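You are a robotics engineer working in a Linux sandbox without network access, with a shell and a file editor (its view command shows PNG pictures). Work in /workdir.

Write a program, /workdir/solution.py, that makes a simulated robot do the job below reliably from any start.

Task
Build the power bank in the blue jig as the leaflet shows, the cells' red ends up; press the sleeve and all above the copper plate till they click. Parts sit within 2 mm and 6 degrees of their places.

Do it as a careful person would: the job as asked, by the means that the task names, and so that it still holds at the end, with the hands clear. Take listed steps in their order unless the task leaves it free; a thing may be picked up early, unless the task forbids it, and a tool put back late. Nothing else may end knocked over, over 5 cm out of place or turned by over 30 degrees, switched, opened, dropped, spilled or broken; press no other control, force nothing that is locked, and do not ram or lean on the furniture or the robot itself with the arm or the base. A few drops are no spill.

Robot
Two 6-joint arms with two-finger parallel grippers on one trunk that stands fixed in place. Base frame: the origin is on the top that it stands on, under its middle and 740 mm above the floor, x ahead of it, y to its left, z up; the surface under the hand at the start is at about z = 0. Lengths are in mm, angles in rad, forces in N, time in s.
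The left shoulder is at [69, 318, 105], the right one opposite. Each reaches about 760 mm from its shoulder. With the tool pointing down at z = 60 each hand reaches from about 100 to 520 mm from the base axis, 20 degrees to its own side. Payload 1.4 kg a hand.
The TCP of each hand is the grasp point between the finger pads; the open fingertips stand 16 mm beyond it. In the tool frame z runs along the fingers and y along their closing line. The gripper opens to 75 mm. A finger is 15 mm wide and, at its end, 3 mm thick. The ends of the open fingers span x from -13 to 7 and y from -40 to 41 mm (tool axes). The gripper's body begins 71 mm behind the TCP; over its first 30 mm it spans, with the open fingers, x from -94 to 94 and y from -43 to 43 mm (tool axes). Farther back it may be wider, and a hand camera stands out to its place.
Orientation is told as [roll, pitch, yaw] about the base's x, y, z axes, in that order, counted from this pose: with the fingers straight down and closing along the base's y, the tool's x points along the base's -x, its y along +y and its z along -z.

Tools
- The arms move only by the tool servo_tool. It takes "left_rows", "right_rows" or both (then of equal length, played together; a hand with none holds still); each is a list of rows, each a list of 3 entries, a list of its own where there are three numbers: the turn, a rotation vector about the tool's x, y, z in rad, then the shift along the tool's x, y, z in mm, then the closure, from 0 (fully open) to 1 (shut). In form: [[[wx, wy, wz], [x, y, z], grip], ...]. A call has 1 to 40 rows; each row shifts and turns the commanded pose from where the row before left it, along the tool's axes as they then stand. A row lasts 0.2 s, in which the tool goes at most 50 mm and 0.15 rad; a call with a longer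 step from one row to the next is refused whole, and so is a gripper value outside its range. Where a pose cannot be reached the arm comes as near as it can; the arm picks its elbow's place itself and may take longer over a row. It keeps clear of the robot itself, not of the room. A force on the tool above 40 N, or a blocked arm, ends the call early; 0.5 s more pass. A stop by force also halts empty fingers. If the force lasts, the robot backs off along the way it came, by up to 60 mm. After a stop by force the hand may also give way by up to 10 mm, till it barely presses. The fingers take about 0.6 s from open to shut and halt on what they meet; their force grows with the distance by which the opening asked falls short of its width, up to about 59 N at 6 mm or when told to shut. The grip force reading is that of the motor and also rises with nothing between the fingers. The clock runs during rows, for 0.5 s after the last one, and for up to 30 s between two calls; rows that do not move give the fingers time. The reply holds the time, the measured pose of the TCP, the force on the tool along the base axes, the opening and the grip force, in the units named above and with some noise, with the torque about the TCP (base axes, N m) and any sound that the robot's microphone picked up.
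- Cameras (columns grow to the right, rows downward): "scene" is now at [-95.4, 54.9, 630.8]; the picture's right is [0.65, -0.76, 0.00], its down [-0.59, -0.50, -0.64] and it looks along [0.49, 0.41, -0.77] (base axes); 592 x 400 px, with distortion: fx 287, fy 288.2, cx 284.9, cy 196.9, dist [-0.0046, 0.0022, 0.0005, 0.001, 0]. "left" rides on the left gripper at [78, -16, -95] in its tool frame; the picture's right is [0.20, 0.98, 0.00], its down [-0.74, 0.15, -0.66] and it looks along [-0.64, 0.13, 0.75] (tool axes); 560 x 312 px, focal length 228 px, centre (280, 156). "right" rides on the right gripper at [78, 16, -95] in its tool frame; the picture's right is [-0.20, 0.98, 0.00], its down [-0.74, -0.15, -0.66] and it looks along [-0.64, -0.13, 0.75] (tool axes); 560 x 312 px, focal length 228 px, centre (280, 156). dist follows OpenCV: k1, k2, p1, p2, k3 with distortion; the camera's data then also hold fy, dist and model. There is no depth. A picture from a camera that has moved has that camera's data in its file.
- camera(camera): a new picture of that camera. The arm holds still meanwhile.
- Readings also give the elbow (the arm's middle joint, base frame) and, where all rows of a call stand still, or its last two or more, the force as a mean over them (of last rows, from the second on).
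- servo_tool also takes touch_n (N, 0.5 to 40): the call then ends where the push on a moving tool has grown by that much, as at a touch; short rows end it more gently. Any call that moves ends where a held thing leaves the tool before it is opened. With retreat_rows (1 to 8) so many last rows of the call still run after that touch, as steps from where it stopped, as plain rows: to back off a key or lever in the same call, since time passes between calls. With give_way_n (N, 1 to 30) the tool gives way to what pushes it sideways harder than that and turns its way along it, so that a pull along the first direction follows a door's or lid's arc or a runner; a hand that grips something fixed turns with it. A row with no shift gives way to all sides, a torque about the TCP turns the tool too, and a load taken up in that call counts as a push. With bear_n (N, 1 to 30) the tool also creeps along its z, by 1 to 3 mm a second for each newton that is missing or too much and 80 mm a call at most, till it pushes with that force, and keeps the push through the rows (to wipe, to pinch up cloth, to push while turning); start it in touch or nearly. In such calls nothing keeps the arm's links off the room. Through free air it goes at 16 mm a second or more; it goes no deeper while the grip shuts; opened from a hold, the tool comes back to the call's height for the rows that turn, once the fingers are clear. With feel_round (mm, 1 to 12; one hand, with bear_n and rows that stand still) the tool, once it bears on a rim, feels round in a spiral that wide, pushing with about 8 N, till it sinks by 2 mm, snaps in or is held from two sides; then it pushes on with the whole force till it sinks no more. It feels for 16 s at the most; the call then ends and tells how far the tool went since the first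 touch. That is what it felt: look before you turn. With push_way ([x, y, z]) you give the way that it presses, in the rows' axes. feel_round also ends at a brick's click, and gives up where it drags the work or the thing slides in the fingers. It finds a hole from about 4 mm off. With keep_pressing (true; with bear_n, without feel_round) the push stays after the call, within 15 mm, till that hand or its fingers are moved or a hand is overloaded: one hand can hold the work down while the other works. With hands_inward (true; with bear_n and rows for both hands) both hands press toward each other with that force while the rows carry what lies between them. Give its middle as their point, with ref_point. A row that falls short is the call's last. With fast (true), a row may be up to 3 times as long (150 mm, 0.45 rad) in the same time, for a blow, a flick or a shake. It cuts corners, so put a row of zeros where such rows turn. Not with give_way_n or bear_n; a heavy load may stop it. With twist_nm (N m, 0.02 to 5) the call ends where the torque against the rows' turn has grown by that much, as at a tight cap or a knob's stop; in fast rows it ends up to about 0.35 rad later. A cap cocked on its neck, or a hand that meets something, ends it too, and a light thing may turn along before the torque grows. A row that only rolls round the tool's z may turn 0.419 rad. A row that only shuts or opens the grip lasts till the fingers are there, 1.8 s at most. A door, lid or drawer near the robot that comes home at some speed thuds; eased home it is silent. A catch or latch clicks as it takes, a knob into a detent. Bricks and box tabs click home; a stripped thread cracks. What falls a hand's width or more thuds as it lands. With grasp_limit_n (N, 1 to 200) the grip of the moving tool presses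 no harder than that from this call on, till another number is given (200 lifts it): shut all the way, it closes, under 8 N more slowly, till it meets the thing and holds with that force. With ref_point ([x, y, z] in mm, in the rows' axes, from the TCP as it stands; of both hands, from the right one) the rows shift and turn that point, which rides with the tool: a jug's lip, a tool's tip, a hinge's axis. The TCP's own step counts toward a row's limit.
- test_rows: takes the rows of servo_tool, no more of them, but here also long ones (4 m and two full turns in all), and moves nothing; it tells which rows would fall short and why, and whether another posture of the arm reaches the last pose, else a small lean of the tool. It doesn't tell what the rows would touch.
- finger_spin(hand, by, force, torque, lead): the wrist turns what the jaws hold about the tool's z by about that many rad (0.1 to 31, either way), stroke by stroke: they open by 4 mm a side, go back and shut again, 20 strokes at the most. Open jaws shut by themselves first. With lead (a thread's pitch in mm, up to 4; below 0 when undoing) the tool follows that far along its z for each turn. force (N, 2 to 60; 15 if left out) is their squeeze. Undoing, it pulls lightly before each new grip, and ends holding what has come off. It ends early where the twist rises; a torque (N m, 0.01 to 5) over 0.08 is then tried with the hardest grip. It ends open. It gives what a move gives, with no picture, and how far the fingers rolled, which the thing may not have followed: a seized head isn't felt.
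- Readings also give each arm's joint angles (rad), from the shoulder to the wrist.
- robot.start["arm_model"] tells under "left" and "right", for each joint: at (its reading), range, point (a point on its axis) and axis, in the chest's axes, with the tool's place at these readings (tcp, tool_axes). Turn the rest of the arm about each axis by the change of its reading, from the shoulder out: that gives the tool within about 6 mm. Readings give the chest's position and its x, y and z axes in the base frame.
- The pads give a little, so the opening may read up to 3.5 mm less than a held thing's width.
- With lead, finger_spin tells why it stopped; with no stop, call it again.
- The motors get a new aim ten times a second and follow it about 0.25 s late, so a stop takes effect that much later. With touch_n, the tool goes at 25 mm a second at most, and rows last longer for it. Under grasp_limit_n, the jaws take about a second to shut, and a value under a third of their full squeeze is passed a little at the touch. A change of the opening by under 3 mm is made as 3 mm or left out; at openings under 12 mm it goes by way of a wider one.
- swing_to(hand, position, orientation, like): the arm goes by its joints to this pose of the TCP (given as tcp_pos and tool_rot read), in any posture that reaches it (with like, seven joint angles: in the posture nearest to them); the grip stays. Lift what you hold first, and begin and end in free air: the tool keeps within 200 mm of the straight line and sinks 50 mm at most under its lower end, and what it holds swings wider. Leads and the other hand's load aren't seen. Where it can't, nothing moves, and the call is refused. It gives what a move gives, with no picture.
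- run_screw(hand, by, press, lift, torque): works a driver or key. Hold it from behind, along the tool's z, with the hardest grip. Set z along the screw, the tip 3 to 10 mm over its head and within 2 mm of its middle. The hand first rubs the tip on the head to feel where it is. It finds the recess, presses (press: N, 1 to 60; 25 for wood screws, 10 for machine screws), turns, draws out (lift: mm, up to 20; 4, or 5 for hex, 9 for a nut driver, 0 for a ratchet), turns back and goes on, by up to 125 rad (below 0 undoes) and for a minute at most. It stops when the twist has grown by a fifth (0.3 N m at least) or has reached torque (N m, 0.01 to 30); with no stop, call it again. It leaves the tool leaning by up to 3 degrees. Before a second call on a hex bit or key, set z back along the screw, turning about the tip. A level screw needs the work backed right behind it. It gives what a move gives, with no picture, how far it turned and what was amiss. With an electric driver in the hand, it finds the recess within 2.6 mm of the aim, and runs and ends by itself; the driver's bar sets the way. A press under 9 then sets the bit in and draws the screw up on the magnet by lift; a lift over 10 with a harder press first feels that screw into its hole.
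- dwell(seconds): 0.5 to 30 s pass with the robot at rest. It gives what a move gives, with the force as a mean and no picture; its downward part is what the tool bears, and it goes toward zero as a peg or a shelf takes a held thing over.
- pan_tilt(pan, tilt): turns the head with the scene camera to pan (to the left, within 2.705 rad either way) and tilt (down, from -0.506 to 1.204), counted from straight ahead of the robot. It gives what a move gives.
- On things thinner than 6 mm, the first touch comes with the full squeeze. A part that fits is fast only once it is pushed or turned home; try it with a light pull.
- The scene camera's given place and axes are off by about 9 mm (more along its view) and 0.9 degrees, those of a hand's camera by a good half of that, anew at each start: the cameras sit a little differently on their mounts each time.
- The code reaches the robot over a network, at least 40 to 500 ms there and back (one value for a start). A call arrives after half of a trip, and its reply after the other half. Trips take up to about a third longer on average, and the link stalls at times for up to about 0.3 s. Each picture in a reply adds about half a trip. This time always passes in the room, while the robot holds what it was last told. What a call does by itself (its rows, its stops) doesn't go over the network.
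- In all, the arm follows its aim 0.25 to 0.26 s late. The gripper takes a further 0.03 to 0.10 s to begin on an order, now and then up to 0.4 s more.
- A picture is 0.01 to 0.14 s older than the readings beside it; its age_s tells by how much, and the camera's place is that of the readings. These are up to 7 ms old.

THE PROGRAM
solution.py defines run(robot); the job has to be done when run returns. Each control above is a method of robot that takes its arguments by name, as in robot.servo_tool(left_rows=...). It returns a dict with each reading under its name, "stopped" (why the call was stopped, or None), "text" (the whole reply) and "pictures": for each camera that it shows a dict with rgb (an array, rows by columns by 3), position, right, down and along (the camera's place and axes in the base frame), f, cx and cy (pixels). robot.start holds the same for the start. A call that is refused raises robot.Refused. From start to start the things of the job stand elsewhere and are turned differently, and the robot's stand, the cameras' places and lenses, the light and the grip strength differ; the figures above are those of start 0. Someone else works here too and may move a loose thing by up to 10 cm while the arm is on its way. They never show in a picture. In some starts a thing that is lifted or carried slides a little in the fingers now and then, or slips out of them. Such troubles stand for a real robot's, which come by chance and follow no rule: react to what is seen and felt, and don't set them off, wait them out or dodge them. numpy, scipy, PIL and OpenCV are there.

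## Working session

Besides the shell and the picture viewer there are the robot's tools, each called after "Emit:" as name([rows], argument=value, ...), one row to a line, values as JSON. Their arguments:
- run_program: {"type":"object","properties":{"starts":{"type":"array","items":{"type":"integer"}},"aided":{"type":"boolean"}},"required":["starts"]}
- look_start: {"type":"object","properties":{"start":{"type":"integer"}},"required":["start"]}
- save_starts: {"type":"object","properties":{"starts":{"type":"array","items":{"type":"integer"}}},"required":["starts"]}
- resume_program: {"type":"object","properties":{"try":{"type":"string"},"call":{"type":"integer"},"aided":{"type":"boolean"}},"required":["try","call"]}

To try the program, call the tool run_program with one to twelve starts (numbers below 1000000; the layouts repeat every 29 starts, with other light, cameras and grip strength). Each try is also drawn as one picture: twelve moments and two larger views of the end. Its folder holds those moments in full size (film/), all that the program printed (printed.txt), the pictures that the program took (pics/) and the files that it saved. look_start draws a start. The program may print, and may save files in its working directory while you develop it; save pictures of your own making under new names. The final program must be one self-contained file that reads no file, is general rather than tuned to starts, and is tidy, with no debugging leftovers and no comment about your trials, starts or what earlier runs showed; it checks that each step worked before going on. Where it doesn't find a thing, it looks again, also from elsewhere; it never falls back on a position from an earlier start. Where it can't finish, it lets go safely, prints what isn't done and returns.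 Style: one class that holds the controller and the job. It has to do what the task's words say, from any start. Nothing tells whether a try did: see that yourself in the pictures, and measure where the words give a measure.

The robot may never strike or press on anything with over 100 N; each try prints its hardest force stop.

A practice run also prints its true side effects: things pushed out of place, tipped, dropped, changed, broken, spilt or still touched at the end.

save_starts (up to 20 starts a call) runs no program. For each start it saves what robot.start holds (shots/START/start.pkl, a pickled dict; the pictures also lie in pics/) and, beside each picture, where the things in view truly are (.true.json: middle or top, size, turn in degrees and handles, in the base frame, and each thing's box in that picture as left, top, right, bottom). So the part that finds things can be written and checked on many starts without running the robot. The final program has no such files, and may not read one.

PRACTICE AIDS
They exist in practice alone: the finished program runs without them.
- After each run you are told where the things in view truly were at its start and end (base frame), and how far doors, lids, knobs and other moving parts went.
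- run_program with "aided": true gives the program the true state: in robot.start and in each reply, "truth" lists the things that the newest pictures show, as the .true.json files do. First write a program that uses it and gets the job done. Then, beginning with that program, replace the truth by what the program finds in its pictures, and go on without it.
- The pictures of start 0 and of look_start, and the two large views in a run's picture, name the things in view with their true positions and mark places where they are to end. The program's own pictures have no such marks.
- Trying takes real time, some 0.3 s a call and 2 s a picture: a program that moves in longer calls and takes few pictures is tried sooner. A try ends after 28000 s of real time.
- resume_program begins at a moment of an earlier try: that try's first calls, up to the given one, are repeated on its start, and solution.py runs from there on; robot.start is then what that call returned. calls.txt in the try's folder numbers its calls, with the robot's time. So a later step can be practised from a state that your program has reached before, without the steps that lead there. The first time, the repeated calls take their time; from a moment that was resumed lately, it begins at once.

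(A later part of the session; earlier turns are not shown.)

```bash
cd /workdir; cat src/45_plan.py src/60_job.py src/90_run.py
```

```text
    # ------------------------------------------------------------------ planning

    @staticmethod
    def lying(thing):
        return thing.pose[2, 2] < 0.5

    def spins(self, name, place):
        """The poses in which a part is the same as in this one and a hand can close on it level."""
        turns = PARTS[name].turns or (24 if place[2, 2] > 0.97 else 2)
        spins = [place @ flat(0, 0, 0, 2 * np.pi * k / turns) for k in range(turns)]
        if name == "button" and place[2, 2] < 0.5:
            spins += [spin @ pose(Z * self.models[name].top, DOWN) for spin in spins]
        return spins

    def grasps(self, thing):
        """The ways to hold a part: the tool's pose on it, the width held and what speaks against it."""
        part, lying = PARTS[thing.name], self.lying(thing)
        tip = self.models[thing.name].top / 2 - 5.5 if lying else part.tip
        holds = [(flat(0, 0, tip, np.pi / 2 * (thing.name == "port cover")), part.width, 0)]
        if thing.name == "bottom cap":
            holds += [(flat(0, y, 2.5), 5, 12) for y in (-25.5, 25.5)]
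        if part.turns == 1:
            holds += [(flat(0, 0, tip, np.pi), part.width, 0)]
        tilts = {50: 0, 57: 0, 65: 3} if lying else {0: 0, 8: 0.5, 16: 2, 24: 5, 32: 10}
        grasps = []
        for (place, width, cost), (tilt, more) in itertools.product(holds, tilts.items()):
            for angle in np.radians(sorted({-tilt, tilt})):
                tool = place @ pose(Z * 6 * abs(np.sin(angle)), turn(Y * angle) @ DOWN) @ pose(-TIP)
                grasps.append(Record(tool=tool, width=width, cost=cost + more * (1 + (part.level > 0))))
        return sorted(grasps, key=lambda grasp: grasp.cost)

    def strain(self, arm, tool, rise):
        """What speaks against an arm's being at a pose and rising straight from it."""
        postures = [self.reach(arm, raised(tool, height), 0.03) for height in (-4, rise)]
        if postures[0] is None or postures[1] is None:
            return np.inf
        margins = np.minimum(postures - JOINT_LOW, JOINT_HIGH - postures).min(0)
        return 10 * np.maximum(0.25 - margins, 0).sum() + norm(tool[:3, 3] - arm.base) / 150 + abs(postures[0][5])

    def clearance(self, arm, tool, opening, boxes, heights):
        """The least room of the empty hand at some heights over a pose."""
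        rooms = []
        for joints in (self.reach(arm, raised(tool, height), 0.0) for height in heights):
            if joints is not None:
                balls = self.balls_of(arm, joints, opening)
                rooms += [self.distances(boxes, balls).min(), (balls[:, 2] - balls[:, 3] + 5 * (balls[:, 3] == 0)).min() - 2]
        return min(rooms, default=-99)

    def cheapest(self, arm, places, grasp, rise, weigh):
        """The best of a part's poses for a grasp, by their cost, the arm's strain and a dearer weighing."""
        offers = [(cost + self.strain(arm, place @ grasp.tool, rise), place) for cost, place in places]
        best = Record(cost=np.inf)
        for cost, place in sorted(offers, key=lambda offer: offer[0]):
            if cost < best.cost:
                more, opening = weigh(place @ grasp.tool)
                if cost + more < best.cost:
                    best = Record(cost=cost + more, place=place, opening=opening)
        return best

    def weigh_pick(self, arm, tool, width, boxes):
        """What speaks against bringing open fingers down round a width, and the best opening for it."""
        rooms = {}
        for opening in (min(width + extra, 75) for extra in (17, 11, 7)):
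            rooms[opening] = self.clearance(arm, tool, opening, boxes, (2.5, 10, 25, 55))
            if not -7 < rooms[opening] < (opening - width) / 2 - 3.5:
                break
        opening = max(rooms, key=rooms.get)
        return (0.6 * max(6 - rooms[opening], 0) ** 2 if rooms[opening] > 1 else np.inf), opening

    def stop_over(self, arm, tool, width, boxes):
        """How far over a pose the hand has to stay for its fingers to be free of all that stands there."""
        heights = (height for height in np.r_[0:8:1.0, 8:25:2.0]
                   if self.clearance(arm, tool, width + 3, boxes, (height + 0.5,)) > 0.3)
        return next(heights, np.inf)

    def weigh_put(self, arm, tool, width, boxes, slack):
        """What speaks against letting go of a part at most `slack` over its place, and the opening for it."""
        height = self.stop_over(arm, tool, width, boxes)
        room = self.clearance(arm, tool, width + 7, boxes, height + np.array([4, 15, 40])) if height <= slack else -1
        return (0.3 * height + 0.4 * max(4 - room, 0) ** 2 if room > 0.5 else np.inf), width + 7

    def plan(self, thing, targets, rise, slack, arms=None):
        """The best arm, grasp and pair of poses to take a part to one of some targets, or None."""
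        best = Record(cost=np.inf)
        for arm in arms or self.arms.values():
            boxes, without = self.obstacles(arm), self.obstacles(arm, [thing])
            starts = [(sum(6 for name, tool in self.failures if name == arm.name and norm(gap(tool, place) * (30, 30, 30, 1, 1, 1)) < 12), place)
                      for place in self.spins(thing.name, thing.pose)]
            for grasp in self.grasps(thing):
                cost = grasp.cost + (arm is not self.busy)
                if cost + 2 < best.cost:
                    pick = self.cheapest(arm, starts, grasp, 15, lambda tool: self.weigh_pick(arm, tool, grasp.width, boxes))
                    if cost + pick.cost + 1 < best.cost:
                        put = self.cheapest(arm, targets, grasp, rise, lambda tool: self.weigh_put(arm, tool, grasp.width, without, slack))
                        if cost + pick.cost + put.cost < best.cost:
                            best = Record(cost=cost + pick.cost + put.cost, thing=thing, arm=arm, grasp=grasp, pick=pick, put=put)
        return best if best.cost < np.inf else None

    def seat_of(self, name, hole=(0, 0, 0)):
        """Where a part belongs, whether or not the parts under it are there yet."""
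        base = self.jig.pose if PARTS[name].on == "jig" else self.seat_of(PARTS[name].on)
        return base @ pose(np.add(PARTS[name].seat, hole))

    def stack_top(self):
        return max(thing.pose[2, 3] + self.models[thing.name].top for thing in self.stack)

    def plan_seating(self, thing, seat):
        """A plan that takes a part straight to its seat, or None."""
        if self.lying(thing):
            return None
        rise = max(self.stack_top() - seat[2, 3] if thing.name in ("cell", "sleeve") else 0, PARTS[thing.name].entry) + 10
        targets = [(0, place) for place in self.spins(thing.name, seat)]
        return self.plan(thing, targets, rise, max(PARTS[thing.name].entry - 1.5, 0))


    def free_spots(self, thing):
        """Some spots of bare table near the jig, well apart, each with what speaks against it."""
        boxes = self.boxes([(other.pose @ place, half, corner) for other in self.things if other is not thing
                            for place, half, corner in self.models[other.name].boxes] + self.fixtures(self.busy))
        room = self.measure(boxes, self.table * (1, 1, 0.3)).min(0) - self.models[thing.name].radius
        away = self.table[:, :2] - self.jig.pose[:2, 3]
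        costs = 0.15 * np.maximum(55 - room, 0) + norm(away) / 150 + 10 * self.interest
        spots = []
        for index in np.argsort(costs):
            point = self.table[index, :2]
            fair = room[index] > 14 and -250 < away[index, 1] < 400 and 110 < point[0] < self.jig.pose[0, 3] + 170
            if fair and len(spots) < 14 and all(norm(point - other) > 44 for _, other in spots):
                spots.append((costs[index], point))
        return spots

    def plan_shifting(self, thing):
        """A plan that stands a part on a free spot from which one of the arms can seat it, or None."""
        name, part = thing.name, PARTS[thing.name]
        if part.level and name != "port cover":
            return None
        upright = Record(name=name, pose=np.eye(4))
        grasps = [grasp for grasp in self.grasps(upright) if grasp.cost < 5]
        onward = [(arm, grasp.tool, grasp.cost + min(self.strain(arm, seat @ grasp.tool, part.entry + 10) for seat in self.spins(name, self.seat_of(name))))
                  for arm in self.arms.values() for grasp in grasps]
        onward = sorted((way for way in onward if way[2] < np.inf), key=lambda way: way[2])[:6]
        leans = {0: 0} if not self.lying(thing) or name == "cell" else {0: 0, 10: 2, 20: 5}
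        targets = []
        for cost, point in self.free_spots(thing):
            yaws = np.arange(12) * np.pi / 6
            ways = [min((more + self.strain(arm, flat(*point, 0, yaw) @ tool, 15) for arm, tool, more in onward), default=np.inf) for yaw in yaws]
            for index, yaw in enumerate(yaws):
                way = min(ways[index::12] if part.turns == 1 else ways[index % 6::6] if part.turns else ways)
                for lean, more in leans.items() if way < np.inf else ():
                    places = [self.tipped(name, (*point, 0), yaw, angle) for angle in np.radians([lean])]
                    targets += [(cost + way + more, place @ flat(0, 0, 0, spin)) for place in places for spin in ((0, np.pi) if lean else (0,))]
        return self.plan(thing, targets, 15, 1.5)

    # ------------------------------------------------------------------ the job

    def at_hand(self, name):
        """The loose parts of a kind, the nearest to the jig first; they are searched for if none is known."""
        if not any(thing.proof >= SURE for thing in self.loose(name)):
            self.explore([name])
        things = [thing for thing in self.loose(name) if thing.proof >= SURE] or self.loose(name)
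        return sorted(things, key=lambda thing: norm(self.middle(thing) - self.jig.pose[:3, 3]))

    def shift(self, thing):
        """Stands a part on a free spot from which it can be seated; False if there is no way to."""
        plan = self.plan_shifting(thing)
        self.say("SHIFT", thing.name, thing.pose[:3, 3], plan and (plan.arm.name, plan.cost, plan.put.place[:3, 3], plan.put.place[2, 2], plan.grasp.tool[:3, 2]))
        if plan and self.pick(plan) and not self.put_down(plan.arm, plan.put.place, plan.put.opening) and self.holds(plan.arm):
            self.put_down(plan.arm, plan.origin, plan.pick.opening)
        return plan is not None

    def riders(self, bearer):
        """The small parts that lie on or in a thing."""
        model = self.models[bearer.name]
        return [thing for thing in self.loose() if self.models[thing.name].radius < 15 and thing is not bearer
                and (np.abs(carry(inverse(bearer.pose), self.middle(thing))[:2]) < model.half + 2).all()]

    def mount(self, name, hole):
        """Fetches one part and seats it, first moving what is in the way; whether it is done."""
        for _ in range(10):
            things = self.at_hand(name)
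            if not things:
                return False
            riders = self.riders(things[0]) + self.riders(self.jig) if name == "bottom cap" else []
            if riders and self.shift(riders[0]):
                continue
            plan = next(filter(None, (self.plan_seating(thing, self.seat_of(name, hole)) for thing in things)), None)
            if plan:
                self.say("PLAN", name, plan.arm.name, plan.cost, plan.thing.pose[:3, 3], plan.grasp.tool[:3, 2], plan.pick.opening)
                offset = inverse(self.jig.pose) @ plan.put.place
                if self.pick(plan) and self.seat(plan, self.jig.pose @ offset):
                    return True
                if self.holds(plan.arm):
                    self.put_down(plan.arm, plan.origin, plan.pick.opening)
            else:
                near = sorted(self.loose(), key=lambda thing: norm(self.middle(thing) - self.middle(things[0])))
                if not any(self.shift(thing) for thing in things + near[1:4]):
                    return False
        return False

    def build(self):
        if not self.jig:
            self.survey()
            self.stack = [self.jig]
            self.say([(t.name, self.middle(t).round().tolist(), round(float(t.proof), 2)) for t in self.things])
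            self.robot.pan_tilt(pan=float(np.arctan2(self.jig.pose[1, 3], self.jig.pose[0, 3])), tilt=1.1)
            self.mark("surveyed")
        steps = [(name, hole) for name in PARTS for hole in (HOLES if name == "cell" else [(0, 0, 0)])]
        for name, hole in steps[len(self.stack) - 1:globals().get("UPTO", 99)]:
            if not self.mount(name, hole):
                print("Not done:", name)
                break
            self.mark("built " + name)
        self.park(self.busy)

def run(robot):
    PowerBank(robot).build()
```

```bash
cd /workdir; cat src/50_hands.py; cat dev/mixin.py; cat tools/build.py; cat dev/e3.py
```

```text
    # ------------------------------------------------------------------ picking

    def lowest(self, arm, joints):
        balls = self.balls_of(arm, joints, arm.opening, arm.held)
        return (balls[:, 2] - balls[:, 3]).min()

    def hover(self, arm, tool, height=CRUISE + 6):
        """Takes the hand over a pose, with all of it and of its load above a height."""
        joints = self.reach(arm, tool, 0.0)
        path = joints is not None and self.climb(arm, joints, height)
        return bool(path) and self.travel(arm, path[-1])

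    def sink(self, arm, tool, **options):
        """Takes the tool down to a pose, along the way on which it would climb from there."""
        joints = self.reach(arm, tool, 0.0)
        if joints is None:
            return False
        path = self.climb(arm, joints, self.lowest(arm, arm.goal) - 6) or [joints]
        return self.follow(arm, self.line(arm.goal, path[-1])[1:-1:3] + path[::-1], **options)

    def rise(self, arm, height=CRUISE + 6):
        """Lifts the hand straight up, gently at first, till it is above a height."""
        path = self.climb(arm, arm.joints, height)
        if path and len(path) > 1:
            return self.follow(arm, [path[0] * (1 - k) + path[1] * k for k in (0.2, 0.5)] + path[1:])
        return bool(path)

    def land(self, arm, tool, tolerance):
        """Brings the tool down on a pose, again if it comes to rest too far off. Returns by how much it misses."""
        for _ in range(4):
            self.glide(arm, tool, 4)
            miss = gap(tool, self.tool_at(arm, arm.joints))[3:]
            if (np.abs(miss @ tool[:3, :3]) < tolerance).all() or miss[2] > 5:
                break
        return miss

    def settled(self, name, place):
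        """The resting pose nearest to a fitted one, on the table unless it is clearly higher."""
        rest, middle = self.rested(name, place, 0), Z * self.models[name].top / 2
        level = carry(place, middle)[2] - carry(rest, middle)[2]
        return raised(rest, level if level > 2.2 else np.clip(level, -0.7, 0.7))

    def spot(self, view, thing):
        """The resting pose of a loose part as a view shows it; None, with the record put right, if it is not so."""
        found, name = self.sight(view, thing), thing.name
        self.say("  spot", name, found.quality, found.share, gap(thing.pose, found.pose) * [57, 57, 57, 1, 1, 1])
        self.show(view, [found], "spot " + name)
        known, self.things = self.things, [other for other in self.things if other is not thing]
        rivals = []
        if not PARTS[name].turns and (name != "cell" or self.lying(thing)):
            point = self.middle(thing) * (1, 1, 0)
            guesses = [flat(*point)] + self.fallen(name, point, np.arctan2(thing.pose[1, 2], thing.pose[0, 2]))
            rivals = self.best_fits(view, name, [(place, 0) for place in guesses], 6)
        self.things = known
        for rival in rivals[:1]:
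            alike = rival.pose[:3, 2] @ found.pose[:3, 2]
            self.say("    rival", rival.quality, alike)
            if (abs(alike) if name == "button" else alike) < 0.9 and rival.quality > max(found.quality + 0.05, self.models[name].fair):
                self.forget(thing, 0)
                self.add(name, self.settled(name, rival.pose), *self.unrest(name))
                return None
        if found.quality < self.models[name].fair:
            self.forget(thing)
            return None
        return self.settled(name, found.pose)

    def forget(self, thing, worth=1.0):
        """Drops a part that is not where it was, and makes the table round that place worth a look."""
        if thing in self.things:
            self.things.remove(thing)
        thing.proof, self.views = -1, []
        self.interest += worth * np.exp(-(norm(self.table[:, :2] - thing.pose[:2, 3]) / 110) ** 2)

    def pick(self, plan):
        """Takes a part into the hand and lifts it; False if it is not held."""
        arm, grasp, thing = plan.arm, plan.grasp, plan.thing
        spin, tool = inverse(thing.pose) @ plan.pick.place, plan.pick.place @ grasp.tool
        self.failures.append((arm.name, plan.pick.place))
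        self.use(arm)
        self.set_fingers(arm, plan.pick.opening)
        if not self.hover(arm, tool):
            return False
        view = self.look(arm)
        self.scan(view)
        for height in (22, 0):
            place = self.spot(view, thing) if thing in self.things else self.forget(thing)
            if place is None:
                return False
            tool = place @ spin @ grasp.tool
            if self.clearance(arm, tool, plan.pick.opening, self.obstacles(arm, [thing]), (3, 10, 25, 55)) < -1:
                self.say("  blocked")
                return False
            if height and self.tool_at(arm, arm.joints)[2, 3] - tool[2, 3] > 45:
                self.sink(arm, raised(tool, height))
                view = self.look(arm)
        self.glide(arm, raised(tool, 9), 7)
        miss = self.land(arm, tool, (1.5, 1.5, 0.7 if PARTS[thing.name].level else 1.2))
        self.say("  at grasp", miss, np.degrees(arm.sag))
        if miss[2] < 3:
            self.set_fingers(arm, 0, grasp_limit_n=GRIP)
        if not -4.5 < arm.opening - grasp.width < 2:
            self.set_fingers(arm, plan.pick.opening)
            self.rise(arm)
            return False
        held, planned = inverse(self.tool_at(arm, arm.joints)) @ place @ spin, inverse(grasp.tool)
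        arm.held = thing.name, pose(np.where(Y, planned[:3, 3], held[:3, 3]), planned[:3, :3])
        arm.taken, arm.width, plan.origin = arm.held[1], arm.opening, place @ spin
        self.things.remove(thing)
        self.failures.pop()
        self.views = []
        self.rise(arm)
        return self.holds(arm)

    def holds(self, arm):
        """Whether the hand still has its part; if not, the table under it is to be searched."""
        if arm.held and arm.opening < arm.width - 3:
            self.say("  LOST", arm.held[0])
            self.forget(Record(pose=self.tool_at(arm, arm.joints)))
            arm.held = None
        return arm.held is not None

    def sight_load(self, view, arm):
        """Measures how the held part sits in the hand; far from how it was taken only on clear evidence."""
        name, start = arm.held[0], view.tool @ pose(TIP)
        parts, axes = [(name, pose(-TIP) @ arm.taken)], np.kron(np.eye(2), view.tool[:3, :3])
        narrow, wide = (axes @ np.diag(np.r_[np.radians([0.6, tilt, 0.6]), shift, 0.6, depth] ** 2) @ axes.T
                        for tilt, shift, depth in ((1.5, 1.2, 0.8), (8, 6, 6)))
        found = self.grade(view, parts, self.fit(view, parts, start, narrow, widths=(3, 2, 1, 0.6)))
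        offers = self.search(view, parts, start, 12, 0.15, axes=view.tool[:3, [2, 0, 1]])
        slid = max((self.grade(view, parts, self.fit(view, parts, start, wide, first=first)) for _, first in offers),
                   key=lambda fit: fit.quality, default=found)
        self.say("  load", name, found.score, found.quality, found.count, gap(pose(TIP), inverse(view.tool) @ found.pose) * [57, 57, 57, 1, 1, 1], "wide", slid.quality, gap(pose(TIP), inverse(view.tool) @ slid.pose) * [57, 57, 57, 1, 1, 1])
        if slid.quality > found.quality + 0.12:
            self.say("  SLID")
            found, arm.taken = slid, inverse(view.tool) @ slid.pose @ parts[0][1]
        arm.held = name, inverse(view.tool) @ found.pose @ parts[0][1]
        return found

    def let_go(self, arm, opening):
        self.set_fingers(arm, opening)
        name, held = arm.held
        arm.held = None
        return name, self.tool_at(arm, arm.joints) @ held

    def put_down(self, arm, place, opening):
        """Sets the held part down at a pose and enters it there; False if it could not be done."""
        if not self.hover(arm, place @ inverse(arm.held[1])) or not self.holds(arm):
            return False
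        view = self.look(arm)
        load = self.sight_load(view, arm)
        self.show(view, [load], "put")
        tool = place @ inverse(arm.held[1])
        self.sink(arm, raised(tool, 7))
        self.glide(arm, raised(tool, -2.5), 2.5, free=False)
        self.say("  put", gap(tool, self.tool_at(arm, arm.joints)) * [57, 57, 57, 1, 1, 1])
        name, actual = self.let_go(arm, opening)
        self.add(name, self.rested(name, actual, place[2, 3] * (place[2, 3] > 12)), 1.0, self.unrest(name)[1])
        self.views = []
        return self.rise(arm)

    # ------------------------------------------------------------------ seating

    def sight_stack(self, view, others):
        """The jig's pose as a view shows it, and that pose as the parts on it, which have some play, show it."""
        back = inverse(self.jig.pose)
        parts = [(part.name, back @ part.pose) for part in self.stack]
        others = others + self.before(view, parts, self.jig.pose, [(other.name, other.pose) for other in self.loose()], 5)
        whole = self.fit(view, parts, self.jig.pose, self.doubt_in(view, self.jig) + spread(0.1, 0.3, 0.7, 0.3), others, widths=(3, 2, 1, 0.6))
        own = self.fit(view, parts[1:] or parts, whole.pose, spread(0.1, 0.6, 0.8, 0.3), others)
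        self.say("  stack", whole.score, whole.count, gap(self.jig.pose, whole.pose) * [57, 57, 57, 1, 1, 1], own.score, own.count, gap(whole.pose, own.pose) * [57, 57, 57, 1, 1, 1])
        return own

    def aim(self, arm, offset):
        """The tool's pose that puts the held part at an offset from the jig, by a new picture."""
        view = self.look(arm)
        load = self.sight_load(view, arm)
        stack = self.sight_stack(view, [(arm.held[0], view.tool @ arm.held[1])])
        self.show(view, [load, stack], "aim " + arm.held[0])
        return stack.pose @ offset @ inverse(arm.held[1])

    def height_over(self, arm, tool):
        return self.tool_at(arm, arm.joints)[2, 3] - tool[2, 3]

    def feel(self, arm, tool, shifts):
        """Commands the tool to some shifts from a pose; where it meets something, the soft arm presses lightly."""
        path = [self.reach(arm, pose(shift) @ tool, 0.0) for shift in shifts]
        path = [joints for joints in path if joints is not None]
        return bool(path) and self.follow(arm, path, free=False)

    @staticmethod
    def circle(first, last, height):
        """One turn of a spiral from one radius to another."""
        angles = np.arange(1, 9) * np.pi / 4
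        return np.c_[np.c_[np.cos(angles), np.sin(angles)] * np.linspace(first, last, 9)[1:, None], np.full(8, height)]

    def enter(self, arm, tool, rim):
        """Rubs the held part round on the rim of its seat till it sinks in; whether it surely has."""
        self.feel(arm, tool, np.outer(rim + np.array([2, 0, -2.5, -5]), Z))
        for first, last in itertools.pairwise((1, 3.5, 5.5, 7, 8, 6, 4, 2, 0, 0)):
            self.say("    rub", first, gap(tool, self.tool_at(arm, arm.joints))[2:] * [57, 1, 1, 1] - [0, 0, 0, rim])
            if self.height_over(arm, tool) < rim - 2.2:
                return True
            if not (last + first and self.holds(arm) and self.feel(arm, tool, self.circle(first, last, rim - 5.5))):
                break
        return False

    def press(self, arm, forces, point):
        """Pushes straight down at a point of the tool, harder and harder till something clicks; whether it did."""
        heard, rest = self.clicks, arm.joints
        points, ways, tool = self.true_chain(arm, rest)
        give = np.cross(ways, carry(tool, point) - points) @ -Z / STIFFNESS
        for force in forces:
            goal = rest + give * force
            done = not self.follow(arm, [(arm.goal + goal) / 2, goal, goal], free=False)
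            self.say("    press", force, gap(tool, self.tool_at(arm, arm.joints)) * [57, 57, 57, 1, 1, 1], self.robot.log[-1][2][arm.name + "_force"], self.clicks)
            if done or self.clicks > heard:
                break
        self.follow(arm, list(np.linspace(arm.goal, arm.joints, 4)[1:]), free=False)
        return self.clicks > heard

    def seat(self, plan, seat):
        """Brings the held part to its seat, presses it if it is to click, and lets go; False if it still holds it."""
        arm, name = plan.arm, plan.arm.held[0]
        part, offset = PARTS[name], inverse(self.jig.pose) @ seat
        above = max(self.stack_top() + 8 - seat[2, 3], part.entry + 15)
        if not self.hover(arm, raised(seat @ inverse(arm.held[1]), above)) or not self.holds(arm):
            return False
        tool = self.aim(arm, offset)
        self.sink(arm, raised(tool, part.entry + 5))
        for attempt in range(3):
            tool = self.aim(arm, offset)
            self.mark("aimed " + name)
            stop = min(self.stop_over(arm, tool, plan.grasp.width, self.obstacles(arm)), part.entry - 1.5)
            heard = self.clicks
            if self.enter(arm, tool, part.entry) or part.entry - stop < 4.5:
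                here = self.tool_at(arm, arm.joints)
                tool = pose(np.r_[(here[:2, 3] - tool[:2, 3]) / 2, 0]) @ tool
                depths = np.linspace(self.height_over(arm, tool) - 3, stop - (2 if stop < 8 else -1), int(part.entry / 6) + 2)
                self.feel(arm, tool, np.vstack([np.outer(depths, Z), self.circle(3, 0, depths[-1])]))
                self.say("  down", stop, gap(tool, self.tool_at(arm, arm.joints)) * [57, 57, 57, 1, 1, 1])
                if not part.click or stop > 1.5 or self.clicks > heard or self.press(arm, PUSHES, arm.held[1][:3, 3]):
                    break
            self.show(self.look(arm), [], "stuck " + name)
            if not self.holds(arm):
                return False
            if attempt < 2:
                self.glide(arm, raised(tool, part.entry + 7), 4)
        self.show(self.look(arm), [], "in " + name)
        self.let_go(arm, plan.put.opening)
        self.stack.append(self.add(name, self.jig.pose @ offset, built=True))
        self.rise(arm, self.stack_top() + 12)
        self.check(arm)
        if name == "port cover":
            self.set_fingers(arm, 0)
            top = raised(tool, self.models[name].top - part.tip)
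            self.sink(arm, raised(top, 8))
            self.glide(arm, raised(top, -1), 3, free=False)
            self.press(arm, PUSHES, TIP)
            self.rise(arm, self.stack_top() + 12)
            self.check(arm)
        return True

    def check(self, arm):
        """How far the newest part of the stack is from its seat, as a twist, and how well it is seen."""
        view, thing = self.look(arm), self.stack.pop()
        parts = [(thing.name, np.eye(4))]
        moved = self.sight_stack(view, [(thing.name, thing.pose)]).pose @ inverse(self.jig.pose)
        others = [(part.name, moved @ part.pose) for part in self.stack]
        self.stack.append(thing)
        fits = [self.grade(view, parts, self.fit(view, parts, raised(moved @ thing.pose, lift), spread(2, 2, 1, 3), others, widths=(3, 2, 1, 0.6)), others)
                for lift in (0, PARTS[thing.name].entry)]
        for found in fits:
            self.say("  check", found.score, found.quality, found.count, gap(moved @ thing.pose, found.pose) * [57, 57, 57, 1, 1, 1])
        self.show(view, fits[:1], "check " + thing.name)


# ---- dev only
import pickle, time, os, traceback
np.set_printoptions(precision=2, suppress=True, linewidth=200)
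class Tap:
    def __init__(s, robot): s.r = robot; s.start = robot.start; s.Refused = robot.Refused; s.log = [('start', {}, robot.start)]; s.n = globals().get('CALL0', 0); s.pic = 0; s.out = open('log.txt', 'w')
    def __getattr__(s, name):
        def f(**kw):
            r = getattr(s.r, name)(**kw); s.n += 1; s.log.append((name, kw, r))
            if name == 'camera': s.pic += 1; print('   #%d PIC %d %s' % (s.n, s.pic, kw['camera']), file=s.out, flush=True)
            if name == 'servo_tool':
                h = 'left' if 'left_rows' in kw else 'right'; o = {k: v for k, v in kw.items() if 'rows' not in k}
                odd = {k: v for k, v in r.items() if not k.startswith(('left_', 'right_', 'chest', 'head', 'text', 'clock', 'pictures', 'stopped', 'truth')) and 'allow a turn' not in k and 'stops so far' not in k}
                if r['stopped'] or odd or o: print('   #%d %s n=%d %s pos %s F %s op %s %s %s' % (s.n, h[0], len(kw[h + '_rows']), o, r[h + '_tcp_pos'], r[h + '_force'], r[h + '_opening'], r['stopped'] or '', odd or ''), file=s.out, flush=True)
            return r
        return f
def _say(self, *a): print(*[round(float(x), 2) if isinstance(x, (float, np.floating)) else x for x in a], file=self.robot.out, flush=True)
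PowerBank.say = _say
def _mark(self, tag):
    d = {k: v for k, v in self.__dict__.items() if k not in ('robot', 'models', 'say')}
    for a in self.arms.values():
        if a.last: a.last.maps = {}
    d['views'] = []
    pickle.dump(d, open('state_%d.pkl' % self.robot.n, 'wb')); self.say('== MARK', self.robot.n, tag, 'cpu %.0f' % time.process_time(), 'wall %.0f' % (time.time() - T0))
PowerBank.mark = _mark
def _show(self, view, fits, title):
    im = (255 * np.clip(view.image / 235, 0, 1) ** .75).astype(np.uint8)[..., ::-1]; sc = 2
    im = cv2.resize(im, None, fx=sc, fy=sc, interpolation=cv2.INTER_CUBIC)
    for f, col in zip(fits, ((0, 255, 0), (255, 255, 0), (0, 255, 255))):
        for p, w in zip(f.seen.pixels, f.pull) if f.count else ():
            cv2.circle(im, tuple(np.rint(((p + .5) * sc - .5) * 16).astype(int)), 10, col if w > .25 else (255, 0, 255), -1, cv2.LINE_AA, 4)
    im = im[::-1, ::-1].copy(); cv2.putText(im, '%d %s' % (self.robot.n, title), (263, 20), 0, .6, (0, 255, 255))
    os.makedirs('show', exist_ok=True); cv2.imwrite('show/%03d.png' % self.robot.n, im)
PowerBank.show = _show
def run(robot):
    global T0
    T0 = time.time(); tap = Tap(robot)
    if globals().get('STATE'): tap.start = pickle.load(open('/workdir/shots/11/start.pkl', 'rb'))
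    job = PowerBank(tap)
    try:
        if globals().get('STATE'):
            job.__dict__.update(pickle.load(open(STATE, 'rb')))
            for a in job.arms.values():
                if not hasattr(a, 'order'): job.lose_track(a)
        job.build()
    except Exception:
        print(traceback.format_exc()[-1200:]); traceback.print_exc(file=tap.out)
    pickle.dump(tap.log, open('log.pkl', 'wb')); job.mark('end')
"""build.py [final] [resume=RUN:CALL] [extra.py]"""
import sys,glob
s=''.join(open(f).read() for f in sorted(glob.glob('/workdir/src/[0-9]*.py')))
a=sys.argv[1:]
if 'final' in a:
    import re
    s=re.sub(r'(?m)^ *self\.(say|mark|show)\(.*\n','',s)
else:
    s+=open('/workdir/dev/mixin.py').read()
    for o in a:
        if o.startswith('resume='):
            r,c=o[7:].split(':');s+=f"\nSTATE={glob.glob('/workdir/runs/'+r+'*')[0]+'/state_'+c+'.pkl'!r};CALL0={c}\n"
        if o.startswith('upto='): s+=f'\nUPTO={o[5:]}\n'
        if o.endswith('.py'): s+='\n'+open(o).read()
open('/workdir/solution.py','w').write(s);compile(s,'s','exec');print(len(s.splitlines()),'lines')
D=np.array([57.3,57.3,57.3,1,1,1])
def build(self):
    arm=self.busy;name=arm.held[0];part=PARTS[name];sup=self.built(part.on)
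    now=self.tool_at(arm,arm.joints)@arm.held[1]
    offset=min((pose(part.seat)@flat(0,0,0,k*np.pi) for k in (0,1)),key=lambda o:norm(gap(sup.pose@o,now)[:3]))
    say=self.say;E=8.6;self.regain_track(arm);S=Record(seat=None)
    def look():
        self.say=lambda *a:None;S.seat=self.aim(arm,offset)@arm.held[1];self.say=say
    def P(x=0,y=0,z=0,dx=0,dy=0,yaw=0):   # dx, dy: how much lower the +x / +y side is than the other
        return self.reach(arm,S.seat@pose((x,y,z),turn((-dy/45,dx/89,np.radians(yaw))))@inverse(arm.held[1]),0)
    def at(): return (gap(np.eye(4),inverse(S.seat)@self.tool_at(arm,arm.joints)@arm.held[1])*D)
    go=lambda path:self.follow(arm,path,learn=False)
    look()
    def hard(x,y,w): return [P(x,y,z,yaw=w) for z in (E+2,E,E-3,E-8,E-14,E-20,E-20,E-8,E-6)]
    def spiral(x,y,w,R=7,n=32,deep=5): return [P(x,y,z,yaw=w) for z in (E+2,E,E-3)]+[P(x+r*np.cos(k*np.pi/4),y+r*np.sin(k*np.pi/4),E-deep,yaw=w) for k,r in enumerate(np.linspace(R,1,n))]+[P(x,y,E-6,yaw=w)]*2
    def wobble(x,y,w,R=4,n=24,deep=4,dip=2.5): return [P(x,y,z,yaw=w) for z in (E+2,E,E-2)]+[P(x+r*R*np.cos(k*np.pi/4),y+r*R*np.sin(k*np.pi/4),E-deep,r*dip*np.cos(k*np.pi/4),r*dip*np.sin(k*np.pi/4),w) for k,r in enumerate(np.minimum(1,np.linspace(2,0.1,n)))]+[P(x,y,E-6,yaw=w)]*2
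    def corner(x,y,w,R=5): return [P(x-2,y-2,z,3,3,w) for z in (E+5,E+3,E+1.5,E+.5,E+.5)]+[P(x+r,y+r,E+.2,3,3,w) for r in (0,R/2,R,R)]+[P(x+R,y+R,E-1,1.5,3,w+1),P(x+R,y+R,E-2,0,3,w+1),P(x+R,y+R,E-2,0,3,w),P(x+R,y+R,E-3,0,1.5,w),P(x+R,y+R,E-4,0,0,w),P(x+R,y+R,E-6,-1,-1,w),P(x+R/2,y+R/2,E-6,0,0,w)]+[P(x,y,E-6,yaw=w)]*2
    big=lambda x,y,w:wobble(x,y,w,8,24,6,3)
    for tag,f in (('hard',hard),('wobble',wobble),('corner',corner),('spiral',spiral),('bigwob',big)):
        for x,y,w in ((0,0,0),(0,0,0),(1.2,1.2,.4),(-1.2,1.2,-.4),(1.2,-1.2,-.4),(-1.2,-1.2,.4)):
            go([P(z=E+1),P(z=E+7),P(z=E+7),P(z=E+5)]);look()
            go(f(x,y,w));a=at();say(tag,(x,y,w),a,'IN' if a[5]<E-3 else '')
    for k in range(6):
        if at()[5]<E-3: break
        go([P(z=E+1),P(z=E+7),P(z=E+5)]);go(big(0,0,0))
    else: return
    for z in (-3,-8,-15,-25,-35,-45,-25,-8,0):
        q=P(z=z);r=self.servo(arm,[self.chain(arm,k)[2] for k in [(q+arm.goal)/2]+[q]*5]);arm.goal=q
        v=self.look(arm);whole,own=self.sight_stack(v,self.jig,[(name,v.tool@arm.held[1])])
        say('press',z,np.degrees(q-arm.joints),at(),r[arm.name+'_force'],r[arm.name+'_moment'],r['stopped'])
        if r['stopped']: break
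PowerBank.build=build
```

```bash
cd /workdir; cat tools/sh.py; cat tools/lg.sh; ls runs/018_start31/show | head -40; python tools/sh.py 018_start31 79 81 92 95; tools/lg.sh 018_start31 "PLAN spring" "PLAN cell"
```

```text
"""sh.py run n1 n2 ... [crop=x0,y0,x1,y1] [cols=2]: tile show pictures"""
import sys,glob,cv2,numpy as np
import os
if os.path.exists('/workdir/view/a.png'): os.remove('/workdir/view/a.png')
d=glob.glob('/workdir/runs/'+sys.argv[1]+'*')[0];crop=(250,0,900,560);cols=2;sc=1;fs=[]
for a in sys.argv[2:]:
    if a.startswith('crop='): crop=eval(a[5:])
    elif a.startswith('cols='): cols=int(a[5:])
    elif a.startswith('sc='): sc=float(a[3:])
    elif '/' in a: r,n=a.split('/');fs.append(glob.glob('/workdir/runs/'+r+'*')[0]+'/show/%03d.png'%int(n))
    else: fs.append(d+'/show/%03d.png'%int(a))
ims=[cv2.resize(cv2.imread(f)[crop[1]:crop[3],crop[0]:crop[2]],None,fx=sc,fy=sc,interpolation=cv2.INTER_AREA if sc<1 else cv2.INTER_CUBIC) for f in fs];h,w=ims[0].shape[:2]
M=np.zeros((h*((len(ims)+cols-1)//cols),w*cols,3),np.uint8)
for k,i in enumerate(ims): M[k//cols*h:k//cols*h+h,k%cols*w:k%cols*w+w]=i
cv2.imwrite('/workdir/view/a.png',M)
#!/bin/bash
# lg.sh RUN FROM TO [extra grep -v]   (FROM/TO: regex)
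awk -v a="$2" -v b="$3" '$0~a{f=1} f{print} f&&$0~b{exit}' runs/$1*/log.txt | grep -v "PIC\|  sight\|guess\|grasp_limit${4:+\|$4}" | sed 's/np.float64//g; s/  */ /g; s/\[ /[/g' | cut -c1-${W:-170}
051.png
053.png
059.png
061.png
064.png
067.png
071.png
073.png
079.png
081.png
092.png
095.png
099.png
101.png
PLAN spring plate right 8.01 [244.39 -181.68 16.3 ] [0. 0. -1.] 62
 spot spring plate 0.74 1.0 [-0.02 -0.15 0.06 1.16 -0.22 0.66]
 spot spring plate 0.48 1.0 [-0.04 -0.17 -0.08 1.31 -0.78 0.92]
 at grasp [-0.18 -0.65 -0.21] [0.12 -0. -0.08 -0.05 -0.38 0.26]
 load spring plate 0.5 0.3 276 [0.19 0.47 0.22 1.25 0.06 -1.25] wide 0.3 [0.17 0.55 0.17 1.69 0.2 -2.03]
 stack 0.38 438 [0.01 -0.04 0.08 0.31 -0.24 0.55] 0.38 248 [-0.01 -0. 0.11 0.38 0.16 0.16]
 load spring plate 0.5 0.3 276 [0.29 0.44 0.17 1.22 0.1 -1.25] wide 0.3 [0.19 0.6 0.17 1.66 0.19 -1.95]
 stack 0.39 537 [0.07 -0.06 -0.08 1.23 -1.44 1.23] 0.45 271 [-0.01 -0.01 -0.09 0.31 -0.12 0.42]
== MARK 81 aimed spring plate cpu 39 wall 221
 rub 1 [0.16 -1.07 0.81 1.24]
 rub 3.5 [-0.06 -0.11 0.3 1.03]
 rub 5.5 [0.05 1.72 0.39 1.13]
 rub 7 [0.1 4.49 -0.35 0.04]
 rub 8 [-0.19 5.31 -1.65 -0.1 ]
 rub 6 [-0.08 3.95 -1.44 -0.2 ]
 rub 4 [0.03 3.5 -1.23 -0.19]
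 rub 2 [-0.31 2.98 -0.61 -0.37]
 rub 0 [-0.18 2.46 -0.31 -0.35]
 down 6.0 [-0.37 -0.61 -0.19 0.81 -0.15 7.85]
 stack 0.28 866 [0.03 -0.11 -0.38 -0.01 -1.26 1.65] 0.24 544 [0. -0. 0.18 -0.46 -0.07 0.01]
 check 0.18 0.11 283 [0.37 0.2 1.33 -1.03 0.83 1.25]
 check 0.19 0.11 302 [1.87 -0.88 0.36 0.26 -0.61 7.91]
== MARK 95 built spring plate cpu 39 wall 251
PLAN cell frame left 7.27 [358.43 309.89 -0.05] [0. 0. -1.] 62.3
```

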